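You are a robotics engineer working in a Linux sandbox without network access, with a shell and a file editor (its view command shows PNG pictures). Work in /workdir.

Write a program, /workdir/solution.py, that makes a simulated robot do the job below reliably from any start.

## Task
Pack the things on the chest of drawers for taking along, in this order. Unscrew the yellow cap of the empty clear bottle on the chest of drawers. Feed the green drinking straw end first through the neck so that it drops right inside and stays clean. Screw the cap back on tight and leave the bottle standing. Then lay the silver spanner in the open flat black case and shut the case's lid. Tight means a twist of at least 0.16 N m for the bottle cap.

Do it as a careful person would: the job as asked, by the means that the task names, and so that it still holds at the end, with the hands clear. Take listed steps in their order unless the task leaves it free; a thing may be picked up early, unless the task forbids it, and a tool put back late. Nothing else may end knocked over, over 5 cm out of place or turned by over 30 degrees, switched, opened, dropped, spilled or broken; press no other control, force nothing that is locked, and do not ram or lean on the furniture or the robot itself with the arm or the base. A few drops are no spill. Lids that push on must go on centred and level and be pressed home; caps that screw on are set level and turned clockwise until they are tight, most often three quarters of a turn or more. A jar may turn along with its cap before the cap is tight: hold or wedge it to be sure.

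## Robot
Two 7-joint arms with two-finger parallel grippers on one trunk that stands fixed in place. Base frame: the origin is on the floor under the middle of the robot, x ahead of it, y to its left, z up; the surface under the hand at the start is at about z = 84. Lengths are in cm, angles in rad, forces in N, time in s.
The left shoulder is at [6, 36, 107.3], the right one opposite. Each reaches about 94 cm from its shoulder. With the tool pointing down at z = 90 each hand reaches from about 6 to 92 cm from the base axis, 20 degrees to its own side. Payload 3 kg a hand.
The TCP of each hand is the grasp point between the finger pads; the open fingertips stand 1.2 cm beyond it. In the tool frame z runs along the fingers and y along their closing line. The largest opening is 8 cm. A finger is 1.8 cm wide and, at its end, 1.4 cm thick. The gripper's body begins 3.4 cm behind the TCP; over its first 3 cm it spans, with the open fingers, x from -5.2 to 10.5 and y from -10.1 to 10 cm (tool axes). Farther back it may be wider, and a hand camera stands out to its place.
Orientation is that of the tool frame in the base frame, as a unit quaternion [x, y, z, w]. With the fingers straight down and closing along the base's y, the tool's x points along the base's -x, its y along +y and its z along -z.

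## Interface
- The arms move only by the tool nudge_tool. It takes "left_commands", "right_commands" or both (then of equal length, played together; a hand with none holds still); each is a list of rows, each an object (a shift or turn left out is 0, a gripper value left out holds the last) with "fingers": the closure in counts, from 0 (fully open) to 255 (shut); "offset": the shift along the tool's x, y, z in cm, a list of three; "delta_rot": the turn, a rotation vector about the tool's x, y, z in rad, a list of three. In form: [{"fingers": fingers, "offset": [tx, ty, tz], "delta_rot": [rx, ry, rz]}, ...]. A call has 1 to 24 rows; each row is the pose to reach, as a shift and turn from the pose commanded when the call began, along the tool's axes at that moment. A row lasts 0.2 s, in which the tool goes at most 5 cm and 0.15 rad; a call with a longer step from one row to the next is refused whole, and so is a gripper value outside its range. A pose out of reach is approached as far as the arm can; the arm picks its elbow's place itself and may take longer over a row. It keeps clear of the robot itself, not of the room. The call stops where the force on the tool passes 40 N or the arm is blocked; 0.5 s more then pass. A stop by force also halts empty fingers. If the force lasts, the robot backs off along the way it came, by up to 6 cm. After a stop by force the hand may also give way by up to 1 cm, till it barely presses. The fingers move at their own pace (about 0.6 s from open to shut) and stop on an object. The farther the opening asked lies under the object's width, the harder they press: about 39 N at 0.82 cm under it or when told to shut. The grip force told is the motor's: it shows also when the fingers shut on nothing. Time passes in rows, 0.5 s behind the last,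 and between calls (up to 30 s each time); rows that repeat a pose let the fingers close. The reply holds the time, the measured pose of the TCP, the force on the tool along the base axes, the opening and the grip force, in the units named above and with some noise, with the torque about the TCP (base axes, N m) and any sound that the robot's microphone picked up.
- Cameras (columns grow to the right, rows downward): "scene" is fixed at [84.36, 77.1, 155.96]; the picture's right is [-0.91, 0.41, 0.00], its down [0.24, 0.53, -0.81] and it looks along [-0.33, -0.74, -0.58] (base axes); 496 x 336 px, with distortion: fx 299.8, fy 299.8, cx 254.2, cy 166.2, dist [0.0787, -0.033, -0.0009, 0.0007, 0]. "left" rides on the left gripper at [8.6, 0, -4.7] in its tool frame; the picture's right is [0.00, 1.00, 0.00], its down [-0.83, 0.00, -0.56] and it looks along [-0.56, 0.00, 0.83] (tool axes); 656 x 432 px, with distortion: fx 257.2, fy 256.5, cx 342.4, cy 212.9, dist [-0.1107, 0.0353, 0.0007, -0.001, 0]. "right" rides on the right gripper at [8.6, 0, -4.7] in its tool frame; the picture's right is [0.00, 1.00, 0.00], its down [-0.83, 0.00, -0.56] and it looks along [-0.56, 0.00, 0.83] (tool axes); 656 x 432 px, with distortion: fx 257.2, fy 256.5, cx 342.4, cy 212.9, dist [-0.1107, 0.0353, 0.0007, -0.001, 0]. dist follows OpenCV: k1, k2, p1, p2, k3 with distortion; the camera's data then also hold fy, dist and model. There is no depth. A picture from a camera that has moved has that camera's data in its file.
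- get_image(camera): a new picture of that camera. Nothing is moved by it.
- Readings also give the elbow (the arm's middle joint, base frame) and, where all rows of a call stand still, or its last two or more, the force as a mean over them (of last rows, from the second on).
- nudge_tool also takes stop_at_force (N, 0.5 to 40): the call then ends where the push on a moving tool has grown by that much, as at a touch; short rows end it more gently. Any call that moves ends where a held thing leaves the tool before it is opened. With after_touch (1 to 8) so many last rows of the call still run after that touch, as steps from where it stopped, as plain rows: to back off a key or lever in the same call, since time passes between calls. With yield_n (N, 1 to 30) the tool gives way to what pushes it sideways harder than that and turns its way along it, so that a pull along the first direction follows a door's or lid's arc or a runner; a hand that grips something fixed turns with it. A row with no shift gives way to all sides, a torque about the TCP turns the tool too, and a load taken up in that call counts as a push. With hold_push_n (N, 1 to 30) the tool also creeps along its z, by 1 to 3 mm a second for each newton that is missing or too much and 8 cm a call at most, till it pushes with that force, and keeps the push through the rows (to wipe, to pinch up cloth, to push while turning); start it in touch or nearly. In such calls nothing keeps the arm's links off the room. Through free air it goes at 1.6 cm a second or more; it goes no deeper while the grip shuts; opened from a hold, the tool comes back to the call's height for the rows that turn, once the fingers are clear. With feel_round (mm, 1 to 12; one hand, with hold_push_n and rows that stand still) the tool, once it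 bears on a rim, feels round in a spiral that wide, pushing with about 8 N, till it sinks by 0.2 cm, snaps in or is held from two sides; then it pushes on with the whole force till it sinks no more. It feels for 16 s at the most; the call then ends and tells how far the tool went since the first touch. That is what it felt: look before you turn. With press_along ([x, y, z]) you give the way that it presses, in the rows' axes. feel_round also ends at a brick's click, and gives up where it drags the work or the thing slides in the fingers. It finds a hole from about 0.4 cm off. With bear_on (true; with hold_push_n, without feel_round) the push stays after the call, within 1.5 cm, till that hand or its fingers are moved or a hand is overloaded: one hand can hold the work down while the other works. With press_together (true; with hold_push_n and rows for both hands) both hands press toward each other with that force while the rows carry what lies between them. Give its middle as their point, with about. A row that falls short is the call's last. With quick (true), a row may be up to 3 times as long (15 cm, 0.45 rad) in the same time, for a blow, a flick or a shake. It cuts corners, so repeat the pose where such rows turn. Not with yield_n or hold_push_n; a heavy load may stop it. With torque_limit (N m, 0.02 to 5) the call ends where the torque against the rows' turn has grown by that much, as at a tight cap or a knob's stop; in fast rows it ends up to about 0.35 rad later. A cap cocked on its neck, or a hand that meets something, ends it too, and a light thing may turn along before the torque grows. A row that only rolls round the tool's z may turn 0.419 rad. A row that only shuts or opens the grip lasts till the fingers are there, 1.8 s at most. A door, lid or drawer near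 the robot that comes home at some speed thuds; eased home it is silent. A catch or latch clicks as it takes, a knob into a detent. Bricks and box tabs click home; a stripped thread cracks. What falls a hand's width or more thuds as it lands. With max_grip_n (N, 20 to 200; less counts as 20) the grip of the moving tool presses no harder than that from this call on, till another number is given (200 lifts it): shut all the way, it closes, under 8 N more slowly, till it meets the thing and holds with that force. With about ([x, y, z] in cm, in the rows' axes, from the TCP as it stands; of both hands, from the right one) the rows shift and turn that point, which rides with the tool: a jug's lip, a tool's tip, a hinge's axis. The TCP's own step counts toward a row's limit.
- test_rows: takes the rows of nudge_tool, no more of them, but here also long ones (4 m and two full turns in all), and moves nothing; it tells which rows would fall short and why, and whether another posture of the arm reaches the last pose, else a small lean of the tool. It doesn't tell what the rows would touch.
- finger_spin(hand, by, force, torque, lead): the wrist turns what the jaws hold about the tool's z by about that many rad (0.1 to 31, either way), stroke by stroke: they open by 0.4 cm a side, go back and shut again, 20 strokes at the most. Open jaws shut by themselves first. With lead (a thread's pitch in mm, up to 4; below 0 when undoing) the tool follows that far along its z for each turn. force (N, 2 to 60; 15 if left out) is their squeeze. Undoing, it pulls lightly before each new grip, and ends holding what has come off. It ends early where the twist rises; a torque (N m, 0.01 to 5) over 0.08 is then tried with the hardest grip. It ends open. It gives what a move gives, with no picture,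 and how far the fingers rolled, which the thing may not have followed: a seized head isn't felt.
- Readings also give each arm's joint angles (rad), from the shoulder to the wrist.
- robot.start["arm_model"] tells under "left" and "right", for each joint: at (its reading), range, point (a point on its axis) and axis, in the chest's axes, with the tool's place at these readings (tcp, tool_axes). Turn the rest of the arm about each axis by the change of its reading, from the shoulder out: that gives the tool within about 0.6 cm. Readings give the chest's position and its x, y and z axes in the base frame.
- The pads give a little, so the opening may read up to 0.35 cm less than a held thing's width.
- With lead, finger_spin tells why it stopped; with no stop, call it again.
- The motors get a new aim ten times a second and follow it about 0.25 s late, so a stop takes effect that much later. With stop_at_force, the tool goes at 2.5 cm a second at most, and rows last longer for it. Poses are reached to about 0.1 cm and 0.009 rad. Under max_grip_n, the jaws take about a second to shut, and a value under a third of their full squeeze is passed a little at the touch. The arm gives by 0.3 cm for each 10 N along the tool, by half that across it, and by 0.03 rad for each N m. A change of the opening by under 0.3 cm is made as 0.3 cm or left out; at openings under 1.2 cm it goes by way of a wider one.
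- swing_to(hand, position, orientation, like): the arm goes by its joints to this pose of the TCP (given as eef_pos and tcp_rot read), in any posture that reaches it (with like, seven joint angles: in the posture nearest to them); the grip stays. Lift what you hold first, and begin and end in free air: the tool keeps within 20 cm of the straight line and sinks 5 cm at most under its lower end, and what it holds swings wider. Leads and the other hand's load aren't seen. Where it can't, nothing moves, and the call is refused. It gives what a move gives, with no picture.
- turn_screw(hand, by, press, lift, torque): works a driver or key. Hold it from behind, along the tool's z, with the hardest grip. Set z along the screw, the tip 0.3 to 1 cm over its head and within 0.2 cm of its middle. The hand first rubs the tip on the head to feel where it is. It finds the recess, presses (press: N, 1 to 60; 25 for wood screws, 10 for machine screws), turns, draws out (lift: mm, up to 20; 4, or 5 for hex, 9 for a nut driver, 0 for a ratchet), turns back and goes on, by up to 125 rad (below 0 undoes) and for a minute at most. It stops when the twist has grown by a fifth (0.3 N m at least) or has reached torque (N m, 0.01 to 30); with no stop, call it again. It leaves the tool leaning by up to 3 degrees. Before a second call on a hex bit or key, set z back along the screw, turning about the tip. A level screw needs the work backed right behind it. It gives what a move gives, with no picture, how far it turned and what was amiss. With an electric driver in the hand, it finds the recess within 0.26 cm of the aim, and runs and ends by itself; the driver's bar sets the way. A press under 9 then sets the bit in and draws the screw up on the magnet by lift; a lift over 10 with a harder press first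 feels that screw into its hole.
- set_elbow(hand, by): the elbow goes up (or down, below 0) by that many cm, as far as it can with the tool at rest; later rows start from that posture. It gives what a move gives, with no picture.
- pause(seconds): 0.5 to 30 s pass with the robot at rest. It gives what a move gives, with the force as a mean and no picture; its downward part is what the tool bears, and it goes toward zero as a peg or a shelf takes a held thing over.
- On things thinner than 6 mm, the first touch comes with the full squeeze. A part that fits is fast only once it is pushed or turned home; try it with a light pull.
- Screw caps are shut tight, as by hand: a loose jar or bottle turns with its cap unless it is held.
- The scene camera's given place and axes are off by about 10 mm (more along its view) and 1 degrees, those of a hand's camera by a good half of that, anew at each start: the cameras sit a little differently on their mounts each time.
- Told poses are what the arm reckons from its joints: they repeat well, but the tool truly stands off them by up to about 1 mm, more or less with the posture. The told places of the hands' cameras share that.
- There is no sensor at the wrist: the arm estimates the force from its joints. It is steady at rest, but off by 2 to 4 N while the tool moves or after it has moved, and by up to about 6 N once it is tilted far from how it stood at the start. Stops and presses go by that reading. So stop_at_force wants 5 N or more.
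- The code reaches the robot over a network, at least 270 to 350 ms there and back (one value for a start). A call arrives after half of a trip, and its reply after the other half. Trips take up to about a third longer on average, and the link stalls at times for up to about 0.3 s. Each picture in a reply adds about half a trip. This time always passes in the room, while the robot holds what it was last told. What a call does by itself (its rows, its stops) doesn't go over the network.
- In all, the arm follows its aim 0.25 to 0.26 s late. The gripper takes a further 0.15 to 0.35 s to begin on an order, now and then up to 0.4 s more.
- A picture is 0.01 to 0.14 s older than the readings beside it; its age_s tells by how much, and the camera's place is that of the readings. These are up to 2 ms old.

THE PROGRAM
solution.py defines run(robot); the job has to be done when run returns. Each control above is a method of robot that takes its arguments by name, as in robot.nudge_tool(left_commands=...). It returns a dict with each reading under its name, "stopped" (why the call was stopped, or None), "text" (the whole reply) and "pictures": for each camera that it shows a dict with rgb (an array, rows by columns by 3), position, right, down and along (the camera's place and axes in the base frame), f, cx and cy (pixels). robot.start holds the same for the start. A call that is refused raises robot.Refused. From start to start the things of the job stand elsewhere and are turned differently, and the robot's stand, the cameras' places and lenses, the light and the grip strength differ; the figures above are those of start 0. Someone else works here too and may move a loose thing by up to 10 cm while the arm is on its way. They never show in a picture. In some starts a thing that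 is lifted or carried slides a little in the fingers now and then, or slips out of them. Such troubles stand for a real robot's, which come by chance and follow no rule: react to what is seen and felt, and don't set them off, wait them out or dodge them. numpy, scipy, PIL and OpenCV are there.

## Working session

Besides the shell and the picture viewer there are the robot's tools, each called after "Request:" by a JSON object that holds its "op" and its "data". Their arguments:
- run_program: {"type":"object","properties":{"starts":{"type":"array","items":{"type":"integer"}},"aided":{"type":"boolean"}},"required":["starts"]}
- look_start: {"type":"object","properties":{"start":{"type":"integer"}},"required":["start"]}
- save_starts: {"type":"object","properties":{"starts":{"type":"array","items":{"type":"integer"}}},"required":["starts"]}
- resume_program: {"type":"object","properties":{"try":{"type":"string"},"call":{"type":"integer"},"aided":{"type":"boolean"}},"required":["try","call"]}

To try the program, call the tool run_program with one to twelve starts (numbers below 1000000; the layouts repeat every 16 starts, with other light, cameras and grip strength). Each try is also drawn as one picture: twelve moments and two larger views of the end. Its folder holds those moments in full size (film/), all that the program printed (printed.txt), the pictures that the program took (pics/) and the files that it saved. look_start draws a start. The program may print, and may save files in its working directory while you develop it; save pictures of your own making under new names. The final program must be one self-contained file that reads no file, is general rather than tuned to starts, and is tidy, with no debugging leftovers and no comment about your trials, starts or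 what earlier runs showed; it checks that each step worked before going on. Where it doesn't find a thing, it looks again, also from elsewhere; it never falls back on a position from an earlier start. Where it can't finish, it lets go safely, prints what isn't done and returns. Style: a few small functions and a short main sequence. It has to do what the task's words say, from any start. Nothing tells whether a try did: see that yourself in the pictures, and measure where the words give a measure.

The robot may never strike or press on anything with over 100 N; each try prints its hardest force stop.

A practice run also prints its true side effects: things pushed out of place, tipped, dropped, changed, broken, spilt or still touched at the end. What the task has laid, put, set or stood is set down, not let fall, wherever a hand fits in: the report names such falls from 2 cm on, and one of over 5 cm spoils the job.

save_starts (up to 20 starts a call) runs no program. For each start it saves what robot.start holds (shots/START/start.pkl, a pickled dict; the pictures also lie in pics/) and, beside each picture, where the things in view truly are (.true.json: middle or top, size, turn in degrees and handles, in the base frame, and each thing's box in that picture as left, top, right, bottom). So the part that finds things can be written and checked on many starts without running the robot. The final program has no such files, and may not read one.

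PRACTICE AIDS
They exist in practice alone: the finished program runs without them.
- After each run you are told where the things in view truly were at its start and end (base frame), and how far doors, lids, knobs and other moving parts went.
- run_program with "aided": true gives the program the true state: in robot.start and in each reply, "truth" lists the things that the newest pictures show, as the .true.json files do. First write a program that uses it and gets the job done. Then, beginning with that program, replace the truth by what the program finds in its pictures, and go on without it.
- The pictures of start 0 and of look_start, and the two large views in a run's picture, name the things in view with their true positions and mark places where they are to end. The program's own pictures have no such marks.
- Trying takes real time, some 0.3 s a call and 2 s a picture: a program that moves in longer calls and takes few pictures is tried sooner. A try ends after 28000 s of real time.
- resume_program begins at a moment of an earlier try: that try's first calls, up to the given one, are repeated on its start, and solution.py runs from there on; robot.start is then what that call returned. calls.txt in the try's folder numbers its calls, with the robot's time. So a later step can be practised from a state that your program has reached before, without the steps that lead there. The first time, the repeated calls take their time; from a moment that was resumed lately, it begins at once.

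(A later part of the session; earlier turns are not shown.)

```bash
cd /workdir; cat src/a_geo.py src/b_arm.py
```

```text
"""Put a straw into a bottle and a spanner into a case, with two arms.

The left hand holds the bottle while the right one works the cap. Lengths are in cm, in the base frame.
The place of a thing on the chest of drawers is (x, y, heading).
"""
import itertools
from collections import namedtuple
from contextlib import contextmanager
from functools import cached_property, partial

import cv2
import numpy as np
from scipy.ndimage import map_coordinates
from scipy.optimize import least_squares
from scipy.spatial.transform import Rotation as Rot

UP = np.array([0., 0., 1.])
RNG = np.random.default_rng(0)

TOP = 84.0
CHEST = np.array([22.2, 39.5])
CASE = np.array([9.5, 6.25])
RIM, LID_LENGTH, LID_DEPTH, LID_OPEN, LID_DOWN = TOP + 3.4, 12.5, 1.5, np.radians(115), .04
NECK, CAP, LOOSE_CAP = TOP + 22.4, TOP + 21.95, TOP + .75
STRAW_LENGTH, SPANNER_LENGTH = 21.4, 13.9
FINGERTIP = 1.2


class Trouble(Exception):
    """A step did not go as it should."""


def check(condition, words):
    if not condition:
        raise Trouble(words)


# ---------------------------------------------------------------- geometry

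def norm(v):
    return np.linalg.norm(v, axis=-1)


def unit(v):
    return np.asarray(v, float) / norm(v)[..., None]


def flat(heading):
    return np.stack([np.cos(heading), np.sin(heading), 0. * heading], -1)


def bearing(v):
    return np.arctan2(v[..., 1], v[..., 0])


def at(place, z):
    return np.array([place[0], place[1], z])


def frame(z, x):
    """Axes with this z, and with their x as near to the given one as can be."""
    y = unit(np.cross(z, x))
    z = unit(z) + 0 * y
    return np.stack([np.cross(y, z), y, z], -1)


def yawed(heading):
    return frame(UP, flat(heading))


def turned(axis, angle):
    return Rot.from_rotvec(np.multiply(axis, angle)).as_matrix()


def pose(pos, rot):
    matrix = np.eye(4)
    matrix[:3, 3], matrix[:3, :3] = pos, rot
    return matrix


def shifted(poses, by):
    return poses + pose(by, np.eye(3)) - np.eye(4)


def stand(place):
    """Takes poses from a thing's own frame to the base frame."""
    return pose(at(place, 0), yawed(place[2]))


def leaning(heading, lean):
    """Tool axes: the fingers lean from straight down toward a heading, with the camera behind and below them."""
    return frame(np.sin(lean) * flat(heading) - np.cos(lean) * UP, -np.cos(lean) * flat(heading) - np.sin(lean) * UP)


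def grid(*values):
    return np.array(list(itertools.product(*values)), float)


def placed(points, places):
    """Where the (x, y) points of a model lie when it stands at each of these places."""
    x, y, heading = np.moveaxis(places, -1, 0)[..., None]
    c, s = np.cos(heading), np.sin(heading)
    return np.stack([x + c * points[:, 0] - s * points[:, 1], y + s * points[:, 0] + c * points[:, 1]], -1)


def climb(score, starts, step, keep=6, rounds=14, tries=40):
    """Improve the best starts by ever smaller random steps; gives the best result and its score."""
    values = np.concatenate([score(part) for part in np.array_split(starts, 1 + len(starts) // 4000)])
    best = starts[np.argsort(-values)[:keep]]
    for shrink in .75 ** np.arange(rounds):
        noise = RNG.normal(size=(len(best), tries, starts.shape[1]))
        noise[:, 0] = 0
        trial = best[:, None] + shrink * np.multiply(step, noise)
        values = score(trial.reshape(-1, starts.shape[1])).reshape(len(best), tries)
        best = trial[np.arange(len(best)), values.argmax(1)]
    return best[values.max(1).argmax()], values.max()


# ---------------------------------------------------------------- shapes of the things

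def solid(centre, half=(0, 0, 0), radius=0., axes=np.eye(3)):
    """A box, grown all round by a radius."""
    return np.array(centre, float), np.array(half, float), radius, axes


def gap(centres, radii, solids):
    """The least distance between a set of balls and the solids."""
    least = np.full(centres.shape[:-2], 99.)
    for centre, half, radius, axes in solids:
        over = np.abs((centres - centre) @ axes) - half
        distance = norm(np.maximum(over, 0)) + np.minimum(over.max(-1), 0)
        least = np.minimum(least, (distance - radii - radius).min(-1))
    return least


def chest_solids(place):
    """The chest, the wall behind it and the hooks high on that wall."""
    axes = yawed(place[2])
    wall = at(place, 0) + (CHEST[0] + 2) * axes[:, 0]
    return [solid(at(place, TOP / 2), (*CHEST, TOP / 2), 0, axes),
            solid(wall + axes @ [50, 0, 100], (50, 200, 200), 0, axes),
            solid(wall + axes @ [0, -100, 140], (9, 45, 3), 5, axes)]


def fan_solids(place):
    """The fan's foot and head, and the socket on the wall near it."""
    axes = yawed(place[2])
    return [solid(at(place, TOP), (7, 7, 1), 4, axes), solid(at(place, TOP + 26.5), radius=18),
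            solid(at(place, TOP + 20) + 21 * axes[:, 0], (4.5, 23, 5), 0, axes)]


def bottle_solids(place):
    return [solid(at(place, TOP + 8.5), (0, 0, 8), 3.2), solid(at(place, NECK - 3), (0, 0, 2), 1.7)]


def headroom(place):
    """The room that a hand needs over the bottle to turn the cap."""
    return [solid(at(place, CAP + 16), radius=12)]


def lid_frame(place, angle):
    """The middle of the hinge, and axes along the hinge, out to the lid's edge and into the lid."""
    along, back, _ = yawed(place[2]).T
    out = np.sin(angle) * UP - np.cos(angle) * back
    return at(place, RIM) + 6.4 * back, np.stack([along, out, np.cross(along, out)], -1)


def lid_solids(place, angle):
    hinge, axes = lid_frame(place, angle)
    return [solid(hinge + axes @ [0, LID_LENGTH / 2, -LID_DEPTH / 2], (CASE[0], LID_LENGTH / 2, LID_DEPTH / 2), 0, axes)]


def tray_solids(place):
    axes = yawed(place[2])
    walls = [((side * (CASE[0] - .2), 0, 0), (.2, CASE[1], 3.4)) for side in (1, -1)]
    walls += [((0, side * (CASE[1] - .2), 0), (CASE[0], .2, 3.4)) for side in (1, -1)]
    return [solid(at(place, TOP) + axes @ centre, half, 0, axes) for centre, half in walls]


def rod_solids(place, length, radius):
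    return [solid(at(place, TOP), (length / 2, 0, 0), radius, yawed(place[2]))]


TRUNK = [solid((0, 0, 110), (0, 0, 50), 6), solid((4, 0, 70), (14, 50, 4))]
HAND = np.array([(0, y, z, 2.15) for y in np.linspace(-8.2, 8.2, 7) for z in (-5.5, -8.6)]
                + [(-4.2, 0, -6.2, 2.1), (9.3, 0, -6.3, 2.5), (5.5, 0, -8.3, 1.4), (0, 7, -12.5, 2.5),
                   (0, -7, -12.5, 2.5), (0, 0, -13.5, 4.8), (0, 0, -19, 5), (0, 0, -25, 5)])
LINK_RADII = np.array([9, 10, 7, 6.5, 5, 5, 5.5, 5.5, 5.5])


def finger_balls(width):
    return np.array([(0, side * (width / 2 + r), z, r) for side in (1, -1) for z, r in ((.45, .72), (-1, 1), (-2.5, 1.25))])


def carried(balls, poses):
    """Centres and radii of balls that ride with a tool."""
    return poses[..., None, :3, 3] + balls[:, :3] @ poses[..., :3, :3].swapaxes(-1, -2), balls[:, 3]


# ---------------------------------------------------------------- kinematics

class Chain:
    """The joints of an arm; every method takes many postures at once."""

    def __init__(self, model, origin):
        self.inward = -np.sign(model['point'][0][1])
        self.rest = np.array(model['at'])
        self.low, self.high = np.array(model['range']).T
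        self.points = np.array([*model['point'], model['tcp']]) + origin
        self.axes = unit(np.array(model['axis']))
        self.tool = Rot.from_matrix(np.transpose(model['tool_axes'])).as_matrix()
        self.skew = np.cross(np.eye(3), self.axes[:, None])

    def forward(self, q):
        """The tool's pose, and the joints' points and axes."""
        change = (q - self.rest)[..., None, None]
        turns = np.eye(3) + np.sin(change) * self.skew + (1 - np.cos(change)) * (self.skew @ self.skew)
        rot, pos, points, axes = np.eye(3), self.points[0] + np.zeros(q.shape[:-1] + (3,)), [], []
        for i, link in enumerate(np.diff(self.points, axis=0)):
            rot = rot @ turns[..., i, :, :]
            points.append(pos)
            axes.append(rot @ self.axes[i])
            pos = pos + rot @ link
        tool = np.eye(4) + np.zeros(q.shape[:-1] + (1, 1))
        tool[..., :3, 3], tool[..., :3, :3] = pos, rot @ self.tool
        return tool, np.stack(points, -2), np.stack(axes, -2)

    def inverse(self, poses, q, steps, margin):
        """Postures near q for these tool poses, and which of them get there."""
        for _ in range(steps):
            tool, points, axes = self.forward(q)
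            turn = Rot.from_matrix(poses[..., :3, :3] @ tool[:, :3, :3].swapaxes(1, 2)).as_rotvec()
            error = np.hstack([(poses - tool)[:, :3, 3] / 30, turn])
            jacobian = np.concatenate([np.cross(axes, tool[:, None, :3, 3] - points) / 30, axes], -1)
            aim = error * np.minimum(1, .5 / (norm(error) + 1e-9))[:, None]
            move = jacobian @ np.linalg.solve(jacobian.swapaxes(1, 2) @ jacobian + 2e-3 * np.eye(6), aim[..., None])
            q = np.clip(q + move[..., 0], self.low + margin, self.high - margin)
        return q, norm(error) < 5e-3

    def link_balls(self, q):
        tool, points, axes = self.forward(q)
        shoulder, elbow, wrist, side = points[..., 0, :], points[..., 3, :], points[..., 5, :], self.inward * axes[..., 5, :]
        back = unit(elbow - wrist)
        forearm = [wrist + b * back + s * side for b, s in ((28, 0), (20, 0), (16, 8), (8, 8), (0, 8), (0, 0))]
        return np.stack([(shoulder + elbow) / 2, elbow, *forearm, (wrist + tool[..., :3, :] @ [0, 0, -20.7, 1]) / 2], -2), LINK_RADII


# ---------------------------------------------------------------- arms

NOTHING = np.zeros((0, 4))
Choice = namedtuple('Choice', 'index postures room')


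class Arm:
    def __init__(self, cell, side):
        self.cell, self.side = cell, side
        self.chain = Chain(cell.read['arm_model'][side], np.array(cell.read['chest position']))
        self.shoulder = self.chain.points[1]
        self.mount = np.zeros(6)
        self.holds, self.load, self.grasp = None, NOTHING, None
        self.opening, self.retreat = 8., []

    def reading(self, name):
        return np.array(self.cell.read[f'{self.side}_{name}'])

    pos = property(lambda self: self.reading('eef_pos'))
    pose = property(lambda self: pose(self.pos, Rot.from_quat(self.reading('tcp_rot')).as_matrix()))
    q = property(lambda self: self.reading('joint angles'))
    width = property(lambda self: float(self.reading('width')))
    gripping = property(lambda self: self.width > .4 and self.reading('grip_force') > .35)

    def balls(self, q):
        """Balls that cover the arm, its hand and its load in this posture."""
        hand = carried(np.vstack([HAND, finger_balls(self.width), self.load]), self.chain.forward(q)[0])
        return [np.concatenate(parts) for parts in zip(hand, self.chain.link_balls(q))]

    def solids(self, q):
        return [solid(centre, radius=radius) for centre, radius in zip(*self.balls(q))]

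    def reaches(self, poses):
        local = np.einsum('...i,...ij->...j', self.shoulder - poses[..., :3, 3], poses[..., :3, :3])
        return np.hypot(local[..., 2] + 21, norm(local[..., :2]) - 8.8) < 71.3

    def hand_room(self, poses, solids, fingers):
        """The room round the hand; the fingers and their load need less of it."""
        body = gap(*carried(HAND, poses), [*solids, solid(self.shoulder - 15 * UP, (0, 0, 15), 10)])
        tips = gap(*carried(fingers, poses), solids)
        return np.minimum(body, np.where(tips < 0, tips, tips + 2))

    def plan(self, paths, costs, solids, width, enough=3.):
        """Choose one of many tool paths, and postures for it; None if none can be followed."""
        index = np.flatnonzero(self.reaches(paths).all(1))
        room = np.zeros(len(paths))
        room[index] = np.minimum(self.hand_room(paths[index], solids, finger_balls(width)).min(1), enough)
        index = np.array([i for i in np.argsort(costs - room) if room[i] > .2][:90], int)
        if not len(index):
            return None
        seeds = self.chain.rest + RNG.normal(size=(max(5, 60 // len(index)), len(index), 7)) * [.7, .5, .7, .5, 1.5, .8, 1.5]
        seeds[0] = self.q
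        index = np.tile(index, len(seeds))
        q, reached = self.chain.inverse(paths[index, 0], seeds.reshape(-1, 7), 45, .15)
        postures = [q]
        for k in range(1, paths.shape[1]):
            q, good = self.chain.inverse(paths[index, k], q, 8, .05)
            postures.append(q)
            reached &= good
        postures = np.stack(postures, 1)
        room = np.minimum(room[index], gap(*self.chain.link_balls(postures), solids).min(1))
        slack = np.minimum(postures - self.chain.low, self.chain.high - postures).min((1, 2))
        effort = .25 * np.abs(postures[:, 0] - self.q).sum(1) + .3 * np.abs(postures[:, 0] - self.chain.rest)[:, :5].sum(1)
        score = np.where(reached & (room > .2), room + 6 * np.minimum(slack, .4) - effort - costs[index], -np.inf)
        best = score.argmax()
        return Choice(index[best], postures[best], room[best]) if np.isfinite(score[best]) else None

    def route(self, goal, solids):
        """Postures from here to the goal, and those among them at which the way bends."""
        start, fingers = self.q, np.vstack([finger_balls(self.width), self.load])

        def postures(ways):
            knots = np.clip(ways.reshape(-1, 2, 7), self.chain.low + .1, self.chain.high - .1).swapaxes(0, 1)
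            knots = [start + 0 * knots[0], *knots, goal + 0 * knots[0]]
            return np.concatenate([knots[0][:, None]] + [np.linspace(a, b, 9, axis=1)[:, 1:] for a, b in zip(knots, knots[1:])], 1)

        def room(q):
            return np.minimum(self.hand_room(self.chain.forward(q)[0], solids, fingers), gap(*self.chain.link_balls(q), solids))

        def lack(q):
            free = room(q)
            need = np.minimum(free[:, :1] + 5 * norm(q - start), free[:, -1:] + 5 * norm(q - goal)).clip(max=3.5)
            outside = self.cell.overhang(self.chain.forward(q)[0][..., :3, 3]) * bool(self.holds)
            return np.maximum(need - free, 0).max(1) + .2 * (outside.max(1) - outside[:, [0, -1]].max(1))

        def score(ways):
            q = postures(ways)
            return -lack(q) - .6 * norm(np.diff(q, axis=1)).sum(1)

        straight = np.linspace(start, goal, 4)[1:3].reshape(1, 14)
        if lack(postures(straight))[0] < .5:
            return postures(straight)[0], [24]
        for count in (80, 300, 600):
            bends = RNG.normal(size=(count, 7)) * np.linspace(0, .6 + count / 600, count)[:, None]
            way = postures(climb(score, straight + np.tile(bends, 2), .2, keep=2 + count // 150, rounds=5, tries=16)[0])
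            free = room(way)[0]
            if free.min() > min(free[0], free[-1], 1.5) - .5:
                return way[0], [8, 16, 24]
        raise Trouble(f'there is no free way for the {self.side} arm')

    def travel(self, goal):
        """Go through free air to a posture, by the joints where the arm agrees, else in short straight lines."""
        if np.abs(goal - self.q).max() < .02:
            return
        postures, bends = self.route(goal, self.cell.solids(self))
        here, self.retreat = 0, []
        while here < bends[-1]:
            bend = min(k for k in bends if k > here)
            first = here
            for here in sorted({min(here + n, bend) for n in (24, 12, 6, 3)}, reverse=True):
                if self.swing(postures[first:here + 1]):
                    break
            else:
                self.move(self.chain.forward(postures[here])[0])

    def swing(self, postures):
        """Go through postures in one swing; False if the arm would take another way, or none."""
        q, tools = postures[-1], self.chain.forward(postures)[0]
        tool, points = tools[-1], tools[:, :3, 3]
        bulge = points - np.linspace(points[0], points[-1], len(points))
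        if norm(bulge).max() > 15 or points[:, 2].min() < points[[0, -1], 2].min() - 3.5:
            return False
        try:
            reply = self.cell.call('swing_to', hand=self.side, position=tool[:3, 3].tolist(),
                                   orientation=Rot.from_matrix(tool[:3, :3]).as_quat().tolist(), like=q.tolist())
        except self.cell.robot.Refused:
            return False
        check(not reply['stopped'], reply['stopped'])
        return True

    def move(self, *path, step=2.5, fingers=None, **options):
        """Go in straight lines through these poses; tells whether a touch that was asked for ended the move."""
        poses = []
        for a, b in zip([self.pose, *path], path):
            shift, turn = (b - a)[:3, 3], Rot.from_matrix(b[:3, :3] @ a[:3, :3].T).as_rotvec()
            shares = np.linspace(0, 1, int(max(norm(shift) / step, norm(turn) / .12)) + 2)[1:]
            poses += [pose(a[:3, 3] + share * shift, turned(turn, share) @ a[:3, :3]) for share in shares]
        grip = {} if fingers is None else {'fingers': fingers}
        for first in range(0, len(poses), 24):
            rows = [{'offset': row[:3, 3].tolist(), 'delta_rot': Rot.from_matrix(row[:3, :3]).as_rotvec().tolist(), **grip}
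                    for row in np.linalg.inv(self.pose) @ poses[first:first + 24]]
            reply = self.cell.call('nudge_tool', **{f'{self.side}_commands': rows}, **options)
            if reply['stopped']:
                check('stop_at_force' in options and 'force' in reply['stopped'], reply['stopped'])
                return True
        check(norm(self.pos - path[-1][:3, 3]) < 1, f'the {self.side} hand has not got to its aim')
        return False

    def lift(self, by, **options):
        return self.move(shifted(self.pose, by * UP), **options)

    def touch(self, depth, force=5):
        """Go down slowly; tells whether something was met on the way."""
        return self.lift(-depth, step=.2, stop_at_force=force)

    def grip(self, closure, force=200):
        self.cell.call('nudge_tool', **{f'{self.side}_commands': [{'fingers': closure}]}, max_grip_n=force)
        return self.width

    def take(self, name, load, grasp):
        """Note a held thing: balls that cover it, and the tool's pose in its frame when it lies on the top."""
        self.holds, self.load, self.grasp, self.retreat = name, load, grasp, []

    def withdraw(self):
        """Go back out the way the hand came in."""
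        path, self.retreat = self.retreat, []
        if path:
            self.move(*path)

    def let_go(self):
        self.holds, self.load = None, NOTHING
        self.grip(closure_for(self.opening))
        self.withdraw()

    def picture(self):
        return self.cell.picture(self.side)

    def look(self, target, sides=0., rise=1.1, roll=0., distance=36., avoid=()):
        """Bring the camera near one of these sides of a point, height angle, roll and distance; take a picture."""
        wishes = grid(bearing(self.shoulder - target) + np.resize(sides, 300), [rise], [roll], [distance])
        misses = RNG.normal(size=(300, 4)) * np.linspace(0, 2.5, 300)[:, None]
        paths = np.array([[camera_pose(target, *view)] for view in wishes + misses * [.4, .17, .4, distance / 10]])
        costs = 2.5 * norm(misses) + .5 * self.cell.overhang(paths[:, 0, :3, 3]) * bool(self.holds)
        choice = self.plan(paths, costs, [*self.cell.solids(self), *avoid], self.width, enough=4)
        check(choice, f'there is no place for the {self.side} camera')
        self.travel(choice.postures[0])
        return self.picture()

    def park(self):
        """Get out of the other arm's way."""
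        places = grid((20, 30), (40, 50, 60), (128, 138), (-.8, 0, .8))
        paths = np.array([[pose((x, y * np.sign(self.shoulder[1]), z), leaning(heading, 0.))] for x, y, z, heading in places])
        if norm(paths[:, 0, :3, 3] - self.pos).min() > 2:
            choice = self.plan(paths, .1 * (places[:, 0] - places[:, 1]), self.cell.solids(self), self.width, enough=10)
            check(choice, f'there is no place to park the {self.side} arm')
            self.travel(choice.postures[0])


def closure_for(width):
    return round(255 * (1 - width / 8))


def camera_pose(target, heading, rise, roll, distance):
    """The tool pose in which the hand's camera looks at a point."""
    camera = leaning(heading + np.pi, np.pi / 2 - rise)
    rot = turned(camera[:, 2], roll) @ camera @ frame(np.array([-.56, 0, .83]), np.array([1., 0, 0])).T
    return pose(target - distance * camera[:, 2] - rot @ [8.6, 0, -4.7], rot)
```

```bash
cd /workdir; cat src/c_see.py src/d_cell.py
```

```text
# ---------------------------------------------------------------- pictures

def ramp(value, low, high):
    return np.clip((value - low) / (high - low), 0, 1)


def contrast(image):
    """How far each pixel stands out from its surroundings, so that glare does not count."""
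    return image + 2.56 - cv2.medianBlur(np.uint8(np.clip(50 * image + 128, 0, 255)), 51) / 50


class View:
    """A picture with its camera; mount is the camera's turn and shift from where it is said to sit."""

    def __init__(self, picture, mount, robot_balls):
        self.rgb, self.mount, self.robot_balls = picture['rgb'], mount, robot_balls
        self.told_eye = np.array(picture['position'])
        self.told_axes = Rot.from_matrix(np.transpose([picture['right'], picture['down'], picture['along']])).as_matrix()
        self.lens = np.array([[picture['f'], 0, picture['cx']], [0, picture['fy'], picture['cy']], [0, 0, 1]])
        self.dist = np.array(picture['dist'])
        self.wood = np.array([62., 51., 47.])
        self.cues = {}

    eye = property(lambda self: self.told_eye + self.told_axes @ self.mount[3:])
    axes = property(lambda self: self.told_axes @ turned(self.mount[:3], 1))

    def pixels(self, points):
        local = (points - self.eye) @ self.axes
        xy = local[..., :2] / np.maximum(local[..., 2:], .1)
        square = np.minimum((xy ** 2).sum(-1, keepdims=True), 4)
        k1, k2, p1, p2 = self.dist[:4]
        xy = xy * (1 + k1 * square + k2 * square ** 2 + 2 * (xy @ [p2, p1])[..., None]) + square * [p2, p1]
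        return xy * self.lens.diagonal()[:2] + self.lens[:2, 2]

    def own_rays(self, pixels):
        xy = cv2.undistortPointsIter(np.float64(pixels).reshape(-1, 1, 2), self.lens, self.dist, None, None, (3, 30, 1e-6))
        return unit(np.insert(xy[:, 0], 2, 1, axis=1))

    def rays(self, cue):
        """Directions in which a cue shows."""
        rows, columns = np.nonzero(self.cue(cue) > .5)
        return self.own_rays(np.c_[columns, rows]) @ self.axes.T if len(rows) else np.zeros((0, 3))

    def sample(self, image, points):
        return map_coordinates(image, np.moveaxis(self.pixels(points), -1, 0)[::-1], order=1)

    @cached_property
    def free(self):
        """1 where the robot is not in the picture."""
        height, width = self.rgb.shape[:2]
        rays = self.own_rays(grid(np.arange(1.5, height, 4), np.arange(1.5, width, 4))[:, ::-1]) @ self.told_axes.T
        toward, radii = self.robot_balls[0] - self.told_eye, self.robot_balls[1] + .3
        outside = norm(toward) > radii + 1
        hidden = (rays @ toward[outside].T > np.sqrt(norm(toward[outside]) ** 2 - radii[outside] ** 2)).any(1)
        return cv2.resize(np.float32(~hidden).reshape(height // 4, width // 4), (width, height))

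    @cached_property
    def features(self):
        grey = cv2.createCLAHE(3, (6, 4)).apply(cv2.cvtColor(self.rgb, cv2.COLOR_RGB2GRAY))
        sift = cv2.SIFT_create(1500, contrastThreshold=.015, enable_precise_upscale=True)
        points, marks = sift.detectAndCompute(grey, np.uint8(self.free > .9))
        return self.own_rays([p.pt for p in points]), np.sqrt(marks / marks.sum(1, keepdims=True))

    def learn_wood(self, chest):
        """Take the colour of the chest's top in this picture as the measure of all colours."""
        points = np.insert(placed(grid(np.arange(-21, 21), np.arange(-38, 38)), chest), 2, TOP, axis=1)
        points = points[self.sample(self.free * self.cue('brown'), points) > .5]
        if len(points) > 100:
            self.wood = np.array([np.median(self.sample(np.float32(self.rgb[..., i]), points)) for i in range(3)])
        self.cues = {}

    def cue(self, name):
        if name not in self.cues:
            smooth = cv2.GaussianBlur(np.float32(self.rgb), (0, 0), 1.5 if name in ('brown', 'black') else .6)
            self.cues[name] = np.float32(CUES[name](*np.log((smooth + 4) / (self.wood + 4)).transpose(2, 0, 1)))
        return self.cues[name]


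CUES = {
    'brown': lambda r, g, b: ramp(r - b, -.2, -.1) * ramp(r - b, .4, .3) * ramp(g, .7, .4) * ramp(g, -.7, -.5),
    'blue': lambda r, g, b: ramp(b - r, .4, .7),
    'white': lambda r, g, b: ramp(np.minimum(r, b), .3, .7),
    'black': lambda r, g, b: ramp(r, -.1, -.4) * ramp(b - r, .7, .5) * ramp(b - r, .07, .19),
    'yellow': lambda r, g, b: ramp(np.minimum(r, g) - b, .35, .65) * ramp(r - g, .45, .3),
    'green': lambda r, g, b: ramp(g - np.maximum(r, b), .15, .45),
    'greenish': lambda r, g, b: ramp(g - np.maximum(r, b), .04, .14),
    'steel': lambda r, g, b: ramp(contrast(2 * b - r), .12, .5) * ramp(g - np.maximum(r, b), .25, .1),
    'pale': lambda r, g, b: (r + g) / 2,
}


def calibrate(views):
    """The mount that makes the rays to the same marks in a hand's pictures meet."""
    pairs = []
    for (i, a), (j, b) in itertools.combinations(enumerate(views), 2):
        for best, second in cv2.BFMatcher().knnMatch(a.features[1], b.features[1], k=2):
            if best.distance < .8 * second.distance:
                pairs.append((i, j, a.features[0][best.queryIdx], b.features[0][best.trainIdx]))
    check(len(pairs) > 50, 'the pictures have too little in common')
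    first, second, rays_a, rays_b = map(np.array, zip(*pairs))
    told_axes, told_eyes = np.array([v.told_axes for v in views]), np.array([v.told_eye for v in views])

    def misses(mount):
        axes, eyes = told_axes @ turned(mount[:3], 1), told_eyes + told_axes @ mount[3:]
        a, b = np.einsum('nij,nj->ni', axes[first], rays_a), np.einsum('nij,nj->ni', axes[second], rays_b)
        base = unit(eyes[second] - eyes[first])
        return 257 * (np.cross(base, a) * b).sum(1) / np.hypot(norm(np.cross(base, a)), norm(np.cross(base, b)))

    mount, usual = np.zeros(6), np.array([.01] * 3 + [1] * 3)
    for pixels in (8, 3, 1, .5):
        near = np.abs(misses(mount)) < 4 * pixels
        fit = least_squares(lambda m: np.r_[misses(m)[near], .3 * m / usual], mount, loss='cauchy', f_scale=pixels, x_scale=usual)
        mount = fit.x
    return mount, (.5 * np.sqrt(np.linalg.inv(fit.jac.T @ fit.jac).diagonal()) / usual).max()


# ---------------------------------------------------------------- finding things

def layer(views, cue, z, ticks):
    """What the views show of a cue on a level plane, sharp and blurred."""
    points = np.stack([*np.meshgrid(*ticks, indexing='ij'), np.full((len(ticks[0]), len(ticks[1])), z)], -1)
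    total, seen = .003, .01
    for view in views:
        shown = cv2.remap(np.dstack([view.cue(cue) * view.free, view.free]), np.float32(view.pixels(points)), None, cv2.INTER_LINEAR)
        total, seen = total + shown[..., 0], seen + shown[..., 1]
    return total / seen, cv2.GaussianBlur(total / seen, (0, 0), 3)


def flat_score(model, fine, views, places):
    """A function that scores a level model at places like these.

    A model is a list of (cue, height, groups of points, weight); of each, the group that shows the cue most counts.
    """
    reach = max(norm(part[2][0]).max() for part in model) + 3
    low, high = places[:, :2].min(0) - reach, places[:, :2].max(0) + reach
    ticks = [np.arange(a, b, fine) for a, b in zip(low, high)]
    layers = {key: layer(views, *key, ticks) for key in {part[:2] for part in model}}

    def score(blurred, trial):
        def shown(image, points):
            return map_coordinates(image, np.moveaxis(placed(points, trial) - low, -1, 0) / fine, order=1, mode='nearest').mean(-1)

        return sum(weight * np.max([shown(layers[cue, z][blurred], points) for points in groups], 0)
                   for cue, z, groups, weight in model)

    return score


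def refine(score, places, step):
    """Search with the blurred score, again along the best place's heading, and then near it with the sharp score."""
    step = np.array(step)
    for slide in (10, 0):
        best = climb(partial(score, True), places, 1.5 * step, rounds=6, tries=20)[0]
        noise = RNG.normal(size=(200, 3)) * np.linspace(0, 1, 200)[:, None]
        places = best + step * noise + np.outer(RNG.normal(size=200), slide * step[0] * flat(best[2])) * bool(step[2])
    return climb(partial(score, False), places, step / 2, keep=2, rounds=9)


def outline(half, count):
    along = np.linspace(-1, 1, count)
    return np.vstack([grid(along, (-1, 1)), grid((-1, 1), along[1:-1])]) * half


def ring(radius, count=16):
    return radius * flat(np.arange(count) * 2 * np.pi / count)[:, :2]


def rod_model(cue, length, shaft, head, flank):
    along, end = np.linspace(-1, 1, 13) * (length / 2 - 2), length / 2 * np.array([1, -1])
    parts = [([grid(along, (-shaft, shaft))], .7), ([grid(along[::2], (side,)) for side in (-flank, flank)], -.7),
             ([grid(np.outer(end, 1 - np.array([.6, 1.4, 2.4]) / length).ravel(), (-head, head))], .3),
             ([grid(end * (1 + .8 / length), (-head, head))], -.3)]
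    return [(cue, TOP + .35, groups, weight) for groups, weight in parts]


CHEST_MODEL = [('brown', TOP, [outline(CHEST - 1, 12)], 1), ('brown', TOP, [outline(CHEST + 1, 12)], -.7),
               ('brown', TOP, [grid(range(-18, 19, 6), range(-35, 36, 7))], 3),
               ('blue', TOP, [grid(CHEST[0] + np.array([3, 6]), range(-36, 37, 8))], 1)]
FAN_MODEL = [('white', TOP + 2, [np.vstack([ring(9), ring(5, 8)])], 1), ('white', TOP + 2, [ring(13)], -.6)]
STRAW_MODEL = rod_model('green', STRAW_LENGTH, .12, .12, .9)
SPANNER_MODEL = rod_model('steel', SPANNER_LENGTH, .3, .75, 1.6)
BODY = np.array([(2.5, 3.15, 0), (4, 3.15, 0), (6, 3.15, 0), (8.5, 3.15, 0), (10.5, 3.03, 0), (12, 3.03, 0), (14, 3.17, 0),
                 (15.5, 3.17, -.06), (16.8, 3, -.2), (18, 2.7, -.35), (19, 2.25, -.55), (19.8, 1.7, -.7)]) + [TOP, 0, 0]
RIM_SLOPES = -np.array([0, .12, .25, .45, .7, 1.1, 1.7, 2.6])
CAP_EDGES = np.vstack([grid([CAP + .75], [1.55], RIM_SLOPES), grid([CAP - .75], [1.55], -RIM_SLOPES)])
NECK_EDGES = grid([NECK], [1.3], RIM_SLOPES)
BOX_EDGES = np.array([p for p in grid(*[(-1, -.4, .4, 1)] * 2, (-1, 1)) if np.abs(p[:2]).max() == 1])


def round_score(views, cue, gain, profile, blurred, places):
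    """How much more of a cue shows just inside an upright round thing than just outside.

    Its profile is a list of (height, radius, slope).
    """
    height, radius, slope = profile.T
    total, seen = 0, len(profile) / 2
    for view in views:
        toward = view.eye[:2] - places[:, :2]
        cosine = (radius + slope * (view.eye[2] - height)) / norm(toward)[:, None]
        around = bearing(toward)[:, None] + np.multiply.outer([1, -1], np.arccos(np.clip(cosine, -1, 1)))
        edge = places[:, None] * [1, 1, 0] + radius[:, None] * flat(around) + height[:, None] * UP
        outward = (.5 if blurred else .12) * unit(flat(around) - slope[:, None] * UP)
        weight = view.sample(view.free, edge) * (np.abs(cosine) < 1)
        step = np.tanh(gain * (view.sample(view.cue(cue), edge - outward) - view.sample(view.cue(cue), edge + outward)))
        total, seen = total + (weight * np.maximum(step, -.3 * step)).sum((0, 2)), seen + weight.sum((0, 2))
    return total / seen


def bottle_score(views, capped, blurred, places):
    top = ('yellow', 1.5, CAP_EDGES) if capped else ('pale', 2.5, NECK_EDGES)
    return .6 * round_score(views, 'pale', 2.5, BODY, blurred, places) + .4 * round_score(views, *top, blurred, places)


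def cap_score(views, blurred, places):
    return round_score(views, 'yellow', 1.5, CAP_EDGES + [LOOSE_CAP - CAP, 0, 0], blurred, places)


def case_score(views, lid, blurred, places):
    """How much blacker it is just inside the case's outline than just outside."""
    boxes = [solid((0, 0, TOP + 1.7), (*CASE, 1.7)), *lid_solids(np.zeros(3), lid)]
    margin = 1.2 if blurred else .3
    inner = np.vstack([centre + (BOX_EDGES * np.maximum(half - margin, 0)) @ axes.T for centre, half, _, axes in boxes])
    outer = np.vstack([centre + (BOX_EDGES * (half + margin)) @ axes.T for centre, half, _, axes in boxes])
    rot, origin = yawed(places[:, 2]), places * [1, 1, 0]
    totals, seen = np.zeros((2, len(places))), np.full((2, len(places)), 3.)
    for view in views:
        eye = np.einsum('ni,nij->nj', view.eye - origin, rot)[:, None]
        beside = True
        for centre, half, _, axes in boxes:
            start, way = (eye - centre) @ axes, (outer - eye) @ axes + 1e-9
            spread = (half + margin / 2) / np.abs(way)
            beside = beside & ((-start / way - spread).max(-1) > (-start / way + spread).min(-1))
        for i, (points, counts) in enumerate(((inner, 1), (outer, beside))):
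            points = origin[:, None] + points @ rot.swapaxes(1, 2)
            weight = view.sample(view.free, points) * counts
            totals[i] += (weight * (view.sample(view.cue('black'), points) - .5)).sum(1)
            seen[i] += weight.sum(1)
    return totals[0] / seen[0] - totals[1] / seen[1]


# ---------------------------------------------------------------- the work place

# How a thing is searched for: the least score that counts, the spacing and headings of the first tries, the later steps.
Kind = namedtuple('Kind', 'sure spacing headings step')
KINDS = {'bottle': Kind(.33, .8, [0], (.3, .3, 0)), 'cap': Kind(.4, .8, [0], (.3, .3, 0)),
         'case': Kind(.45, 3, range(0, 360, 15), (.8, .8, .08)),
         'straw': Kind(.45, 1.2, range(0, 180, 9), (.45, .45, .04)),
         'spanner': Kind(.56, 1.2, range(0, 180, 9), (.45, .45, .06))}
RODS = {'straw': (STRAW_LENGTH, .7), 'spanner': (SPANNER_LENGTH - 2, 1), 'cap': (0, 2)}
SURVEY = [(0, .75, 0, 38), (.8, .95, 0, 38), (0, 1.4, .8, 42), (0, 1.15, 0, 33), (0, 1.4, -.8, 42), (-.8, .95, 0, 38)]


class Cell:
    """The robot, its latest readings, and the places where the things were last seen."""

    def __init__(self, robot):
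        self.robot, self.read = robot, dict(robot.start)
        self.arms = self.left, self.right = Arm(self, 'left'), Arm(self, 'right')
        self.mounts = {'left': self.left.mount, 'right': self.right.mount, 'scene': np.zeros(6)}
        self.places, self.homes, self.lost, self.doubtful = {}, {}, set(), []
        self.capped, self.fed, self.tight, self.lid = True, False, False, LID_OPEN
        self.sounds, self.work_spot = '', None

    def call(self, control, **arguments):
        reply = getattr(self.robot, control)(**arguments)
        self.read.update(reply)
        self.sounds += str(reply.get('heard', ''))
        return reply

    def view(self, camera, reply):
        balls = [np.concatenate(parts) for parts in zip(*(arm.balls(arm.q) for arm in self.arms))]
        view = View(reply['pictures'][camera], self.mounts[camera], balls)
        if 'chest' in self.places:
            view.learn_wood(self.places['chest'])
        return view

    def picture(self, camera):
        return self.view(camera, self.call('get_image', camera=camera))

    def shape(self, name, place, skip=()):
        if name == 'case':
            return tray_solids(place) * ('tray' not in skip) + lid_solids(place, self.lid) * ('lid' not in skip)
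        if name == 'unseen':
            return [solid(at(place, TOP), (*CHEST, 23), 0, yawed(place[2]))]
        if name in RODS:
            return rod_solids(place, *RODS[name])
        return {'chest': chest_solids, 'fan': fan_solids, 'bottle': bottle_solids}[name](place)

    def things(self, *skip):
        skip += tuple(arm.holds for arm in self.arms if arm.holds != 'bottle')
        return sum((self.shape(name, place, skip) for name, place in self.places.items() if name not in skip), self.doubtful)

    @contextmanager
    def supposing(self, name, place):
        real, self.places[name] = self.places[name], place
        try:
            yield
        finally:
            self.places[name] = real

    def solids(self, arm, *skip):
        other = self.other(arm)
        return self.things(*skip) + TRUNK + other.solids(other.q) * (other.side not in skip)

    def other(self, arm):
        return self.right if arm is self.left else self.left

    def overhang(self, points, margin=4.):
        """How far points lie outside the chest's top, less a margin."""
        chest = self.places['chest']
        local = (points[..., :2] - chest[:2]) @ yawed(chest[2])[:2, :2]
        return norm(np.maximum(np.abs(local) - CHEST + margin, 0))

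    def anywhere(self, spacing, headings=(0,)):
        """Places all over the chest's top."""
        local = grid(np.arange(1 - CHEST[0], CHEST[0], spacing), np.arange(1 - CHEST[1], CHEST[1], spacing), headings)
        return np.c_[placed(local, self.places['chest']), local[:, 2]]

    def scorer(self, name, views, places):
        if name in ('straw', 'spanner'):
            return flat_score(STRAW_MODEL if name == 'straw' else SPANNER_MODEL, .15, views, places)
        return {'case': partial(case_score, views, self.lid), 'bottle': partial(bottle_score, views, self.capped),
                'cap': partial(cap_score, views)}[name]

    def search(self, arm, name, views=()):
        """Find a thing anywhere on the top, looking from one side after another until it is seen for sure."""
        views, kind = list(views), KINDS[name]
        places = self.anywhere(kind.spacing, np.radians(kind.headings))
        target = self.places.get(name, self.places['chest'])
        for wish in [*SURVEY[::-1], None]:
            if len(views) > 2:
                place, score = refine(self.scorer(name, views, places), places, kind.step)
                if score > kind.sure:
                    self.places[name], self.doubtful = place, []
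                    self.lost.discard(name)
                    return
                target = self.places['chest']
            check(wish, f'the {name} is not to be seen')
            views.append(arm.look(at(target, TOP), *wish))

    def confirm(self, name, views):
        """Correct a thing's place by the views; False if they do not show it there, or show it better nearby."""
        last, kind = self.places[name], KINDS[name]
        places = self.anywhere(kind.spacing, np.radians(kind.headings))
        places = np.vstack([last, places[norm(places[:, :2] - last[:2]) < 13]])
        score = self.scorer(name, views, places)
        pull = {'bottle': .3, 'case': .06}.get(name, .02) * np.array([1, 1, 50])
        place, _ = climb(lambda trial: score(False, trial) - (trial - last) ** 2 @ pull,
                         last + kind.step * RNG.normal(size=(200, 3)), np.divide(kind.step, 2), keep=2, rounds=9)
        here, (rival, there) = score(False, place[None])[0], refine(score, places, kind.step)
        if here < .6 * kind.sure or (there > max(here + .05, kind.sure) and norm(rival[:2] - place[:2]) > 1.5):
            self.doubtful = self.shape(name, rival) * bool(there > kind.sure)
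            return False
        self.places[name] = place
        return True

    def look_again(self, arm, name, views=None):
        """Make sure that a thing is still in its place, from other sides too if there is any doubt."""
        last, tool, retreat = self.places[name], arm.pose, arm.retreat
        if self.confirm(name, views or [arm.picture()]):
            return
        self.lost.add(name)
        arm.withdraw()
        posture = arm.q
        self.search(arm, name)
        change = self.places[name] - last
        check(norm(change[:2]) < 1.5 and abs(np.sin(change[2])) < .15, f'the {name} has moved')
        arm.travel(posture)
        arm.retreat = retreat
        arm.move(tool)


def find_furniture(cell, views):
    places = grid(range(10, 101, 4), range(-70, 71, 4), np.radians(range(-96, 97, 6)))
    chest, score = refine(flat_score(CHEST_MODEL, .5, views, places), places, (1.5, 1.5, .035))
    check(score > 2, 'the chest of drawers is not in view')
    for view in views:
        view.learn_wood(chest)
    cell.places.update(chest=chest, unseen=chest)
    places = cell.anywhere(2)
    cell.places['fan'] = at(refine(flat_score(FAN_MODEL, .5, views, places), places, (1.5, 1.5, 0))[0], chest[2])


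def survey(cell):
    """Look over the chest with each hand, set its camera right, and find the things."""
    first = {camera: cell.picture(camera) for camera in cell.mounts}
    find_furniture(cell, list(first.values()))
    views = []
    for arm in (cell.right, cell.left):
        cell.other(arm).park()
        away = at(cell.places['chest'] - arm.shoulder, 0)
        target = at(arm.shoulder, TOP) + min(norm(away) - 8, 80) * unit(away)
        own = [first[arm.side]] + [arm.look(target, *wish) for wish in SURVEY]
        arm.mount[:], doubt = calibrate(own)
        check(doubt < .5, f'the {arm.side} camera could not be set right')
        views += own
    find_furniture(cell, views)
    for name in ('bottle', 'case', 'straw', 'spanner'):
        cell.search(cell.left, name, views)
    del cell.places['unseen']
```

```bash
cd /workdir; cat src/e_ways.py
```

```text
# ---------------------------------------------------------------- ways to get at the things

# Paths of the tool in the frame of a thing, with a cost each. The hand looks at the thing from the first poses.
Ways = namedtuple('Ways', 'thing paths costs width skip spare')
HEADINGS = np.radians(range(0, 360, 15))
CAP_GRIP, STRAW_DROP = TOP + 22.5, TOP + 23.7


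def ways(thing, options, width=8., skip=(), spare=lambda place: []):
    """skip names the things that the hand may touch, and spare gives further room that it has to leave free."""
    paths, costs = zip(*options)
    return Ways(thing, np.array(paths), np.array(costs, float), width, skip, spare)


def raised(tool, *heights):
    return [shifted(tool, height * UP) for height in heights]


def cap_ways(holder=0.):
    """Straight down on the bottle, with the camera best across the heading of the hand that holds it."""
    return ways('bottle', [(raised(pose(CAP_GRIP * UP, leaning(heading, 0.)), 6.5, 4, 1.5), 3 * np.cos(heading - holder) ** 2)
                           for heading in HEADINGS])


def loose_cap_ways():
    tools = [pose((LOOSE_CAP + CAP_GRIP - CAP) * UP, leaning(heading, 0.)) for heading in HEADINGS]
    return ways('cap', [(raised(tool, 12, 4, 0), 0) for tool in tools], 5.5, ('cap',))


def hold_ways():
    options = []
    for heading, lean in grid(HEADINGS, np.radians([78, 72])):
        tool = pose((TOP + 14) * UP - .4 * flat(heading), leaning(heading, lean))
        options.append(([shifted(tool, up * UP - back * flat(heading)) for back, up in ((11, 3), (6, .5), (0, 0))], 3 * np.cos(lean)))
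    return ways('bottle', options, skip=('bottle',), spare=headroom)


def carry_ways(track):
    """Take the bottle by its top, carry it just over the chest along the track, and draw back."""
    options = []
    for heading, lean, roll in grid(HEADINGS, np.radians([0, 20, 40, 60, 80]), (0, np.pi)):
        tool = pose((CAP + .1 + .4 * np.cos(lean)) * UP, leaning(heading, lean) @ turned(UP, roll))
        back = UP / 3 - tool[:3, 2]
        carry = [shifted(tool, point + 1.3 * UP) for point in track]
        options.append(([shifted(tool, 8 * back), shifted(tool, 3.5 * back), tool, *carry, shifted(carry[-1], 5 * back)], 2 * lean + roll / 3))
    return ways('bottle', options, skip=('bottle',))


def pick_pose(along, heading, lean):
    """The fingertips just over the top, astride a thing that lies along x."""
    rot = leaning(heading, lean)
    return pose((along, 0, TOP + .1 + .9 * abs(np.sin(lean))) - FINGERTIP * rot[:, 2], rot)


def straw_ways():
    options = []
    for end, inward, turn, lean in grid((0, np.pi), (2.5, 5, 8), (0, np.pi), (0, -.25, .25, -.5, .5)):
        tool = pick_pose((inward - STRAW_LENGTH / 2) * np.cos(end), end + turn, lean)
        options.append((raised(tool, 12, 4, 0), .4 * inward + turn / 3 + 4 * abs(lean)))
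    return ways('straw', options, 2.5, ('straw',))


def feed_pose(tip, direction, heading, height):
    """The tool pose that hangs a straw, given in the tool's frame, straight over the neck with its tip at this height."""
    rot = frame(-UP, flat(heading)) @ frame(direction, UP).T
    return pose(height * UP - rot @ tip, rot)


def feed_ways(tip=(-19, 0, 1), direction=(-1, 0, 0), headings=HEADINGS):
    tools = [feed_pose(np.array(tip), np.array(direction), heading, NECK) for heading in headings]
    return ways('bottle', [(raised(tool, 4.5, -8, STRAW_DROP + 2 * abs(direction[2]) - tool[2, 3]), 0) for tool in tools], .6)


def spanner_ways(lean):
    options = [(raised(pick_pose(along, heading, lean), 12, 4, 0), abs(along)) for along, heading in grid((0, -1.5, 1.5), (0, np.pi))]
    return ways('spanner', options, 3.3, ('spanner',))


def lay_ways(lean, along):
    """Into the case, tipped away from its lid; along is where the fingers are on the spanner."""
    options = []
    for heading, tip, x, y, turn in grid((0, np.pi), np.radians([15, 20, 25]), (-1, 0, 1), (-.6, -1.2, -1.8), (-.25, 0, .25)):
        tool = pose((x, y, TOP + 1.8), turned((1, 0, 0), tip) @ yawed(turn)) @ shifted(pick_pose(along * np.cos(heading), heading, lean), -TOP * UP)
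        options.append(([shifted(tool, (0, -2, 13)), shifted(tool, (0, 0, 4)), tool], 3 * tip + .4 * abs(x) + 2 * abs(turn)))
    return ways('case', options, 1.8, ('spanner',))


def lid_ways(angle):
    """Come behind the lid with shut fingertips and follow its arc."""
    lids = [lid_frame(np.zeros(3), a) for a in np.linspace(angle, np.radians(15), 7)]
    options = []
    for (out, behind), along, (heading, lean), roll in itertools.product(
            ((10, 2), (11.5, 3), (12.4, 2.6)), (-7.5, -4, 0, 4, 7.5), [(0., 0.), *grid(HEADINGS[::3], (.3, .6, 1))], HEADINGS[::6]):
        rot = leaning(heading, lean) @ turned(UP, roll)
        tips = [(along, out, -LID_DEPTH - behind)] + [(along, 10.3, -LID_DEPTH - 1)] * 6
        path = [pose(hinge + axes @ tip - .3 * rot[:, 2], rot) for (hinge, axes), tip in zip(lids, tips)]
        entry = [shifted(path[0], back * unit(UP / 2 - rot[:, 2])) for back in (9, 5.5, 3, 1.5)]
        options.append((entry + path, .15 * abs(along) + 1.5 * lean))
    found, lid = ways('case', options, 0., ('lid', 'spanner')), lid_solids(np.zeros(3), angle)
    clear = gap(*carried(np.vstack([HAND, finger_balls(0)]), found.paths[:, :5]), lid).min(1) > .7
    return found._replace(paths=found.paths[clear], costs=found.costs[clear])


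def slide_ways(start, end):
    """Put shut fingertips down on the case's middle line, and push its front wall along that line."""
    options = []
    for heading, lean in grid(HEADINGS, (0, .3)):
        down, pushed = (shifted(pick_pose(0, heading, lean), (0, y, 1.7)) for y in (start, end))
        options.append((raised(down, 12, 5, 0) + raised(pushed, 0, 5), 6 * lean + 3 * np.cos(heading) ** 2))
    return ways('case', options, 0., ('tray', 'spanner') + ('lid',) * bool(end > start))


def press_ways():
    options = []
    for heading, lean in grid(HEADINGS, (0, .3, .6)):
        tool = shifted(pick_pose(0, heading, lean), (0, -4.3, RIM + LID_DEPTH - TOP))
        options.append((raised(tool, 12, 4), 6 * lean))
    return ways('case', options, 0.)


def choose(cell, arm, options, alone=False):
    """Plan one of the ways; alone leaves the other arm out of account."""
    place = cell.places[options.thing]
    solids = cell.solids(arm, *options.skip, *('left', 'right') * alone) + options.spare(place)
    return arm.plan(stand(place) @ options.paths, options.costs, solids, options.width)


def free_arm(cell, *needs):
    """An empty hand that can follow one of each of these ways, with the other arm parked; or None."""
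    for arm in (cell.right, cell.left):
        if not arm.holds and all(choose(cell, arm, options, alone=True) for options in needs):
            cell.other(arm).park()
            return arm
    return None


def approach(cell, arm, options):
    """Go toward a thing, looking at it twice more on the way; gives the rest of the path."""
    choice = arm and (choose(cell, arm, options) or choose(cell, arm, options))
    check(choice, f'no hand can get at the {options.thing}')
    path = options.paths[choice.index]
    arm.travel(choice.postures[0])
    arm.opening, arm.retreat = options.width, []
    for tool in path[:2]:
        arm.retreat = [arm.pose]
        arm.move(stand(cell.places[options.thing]) @ tool, fingers=None if arm.holds else closure_for(options.width))
        cell.look_again(arm, options.thing)
    path = stand(cell.places[options.thing]) @ path
    arm.retreat = [path[1], path[0]]
    return path[2:]
```

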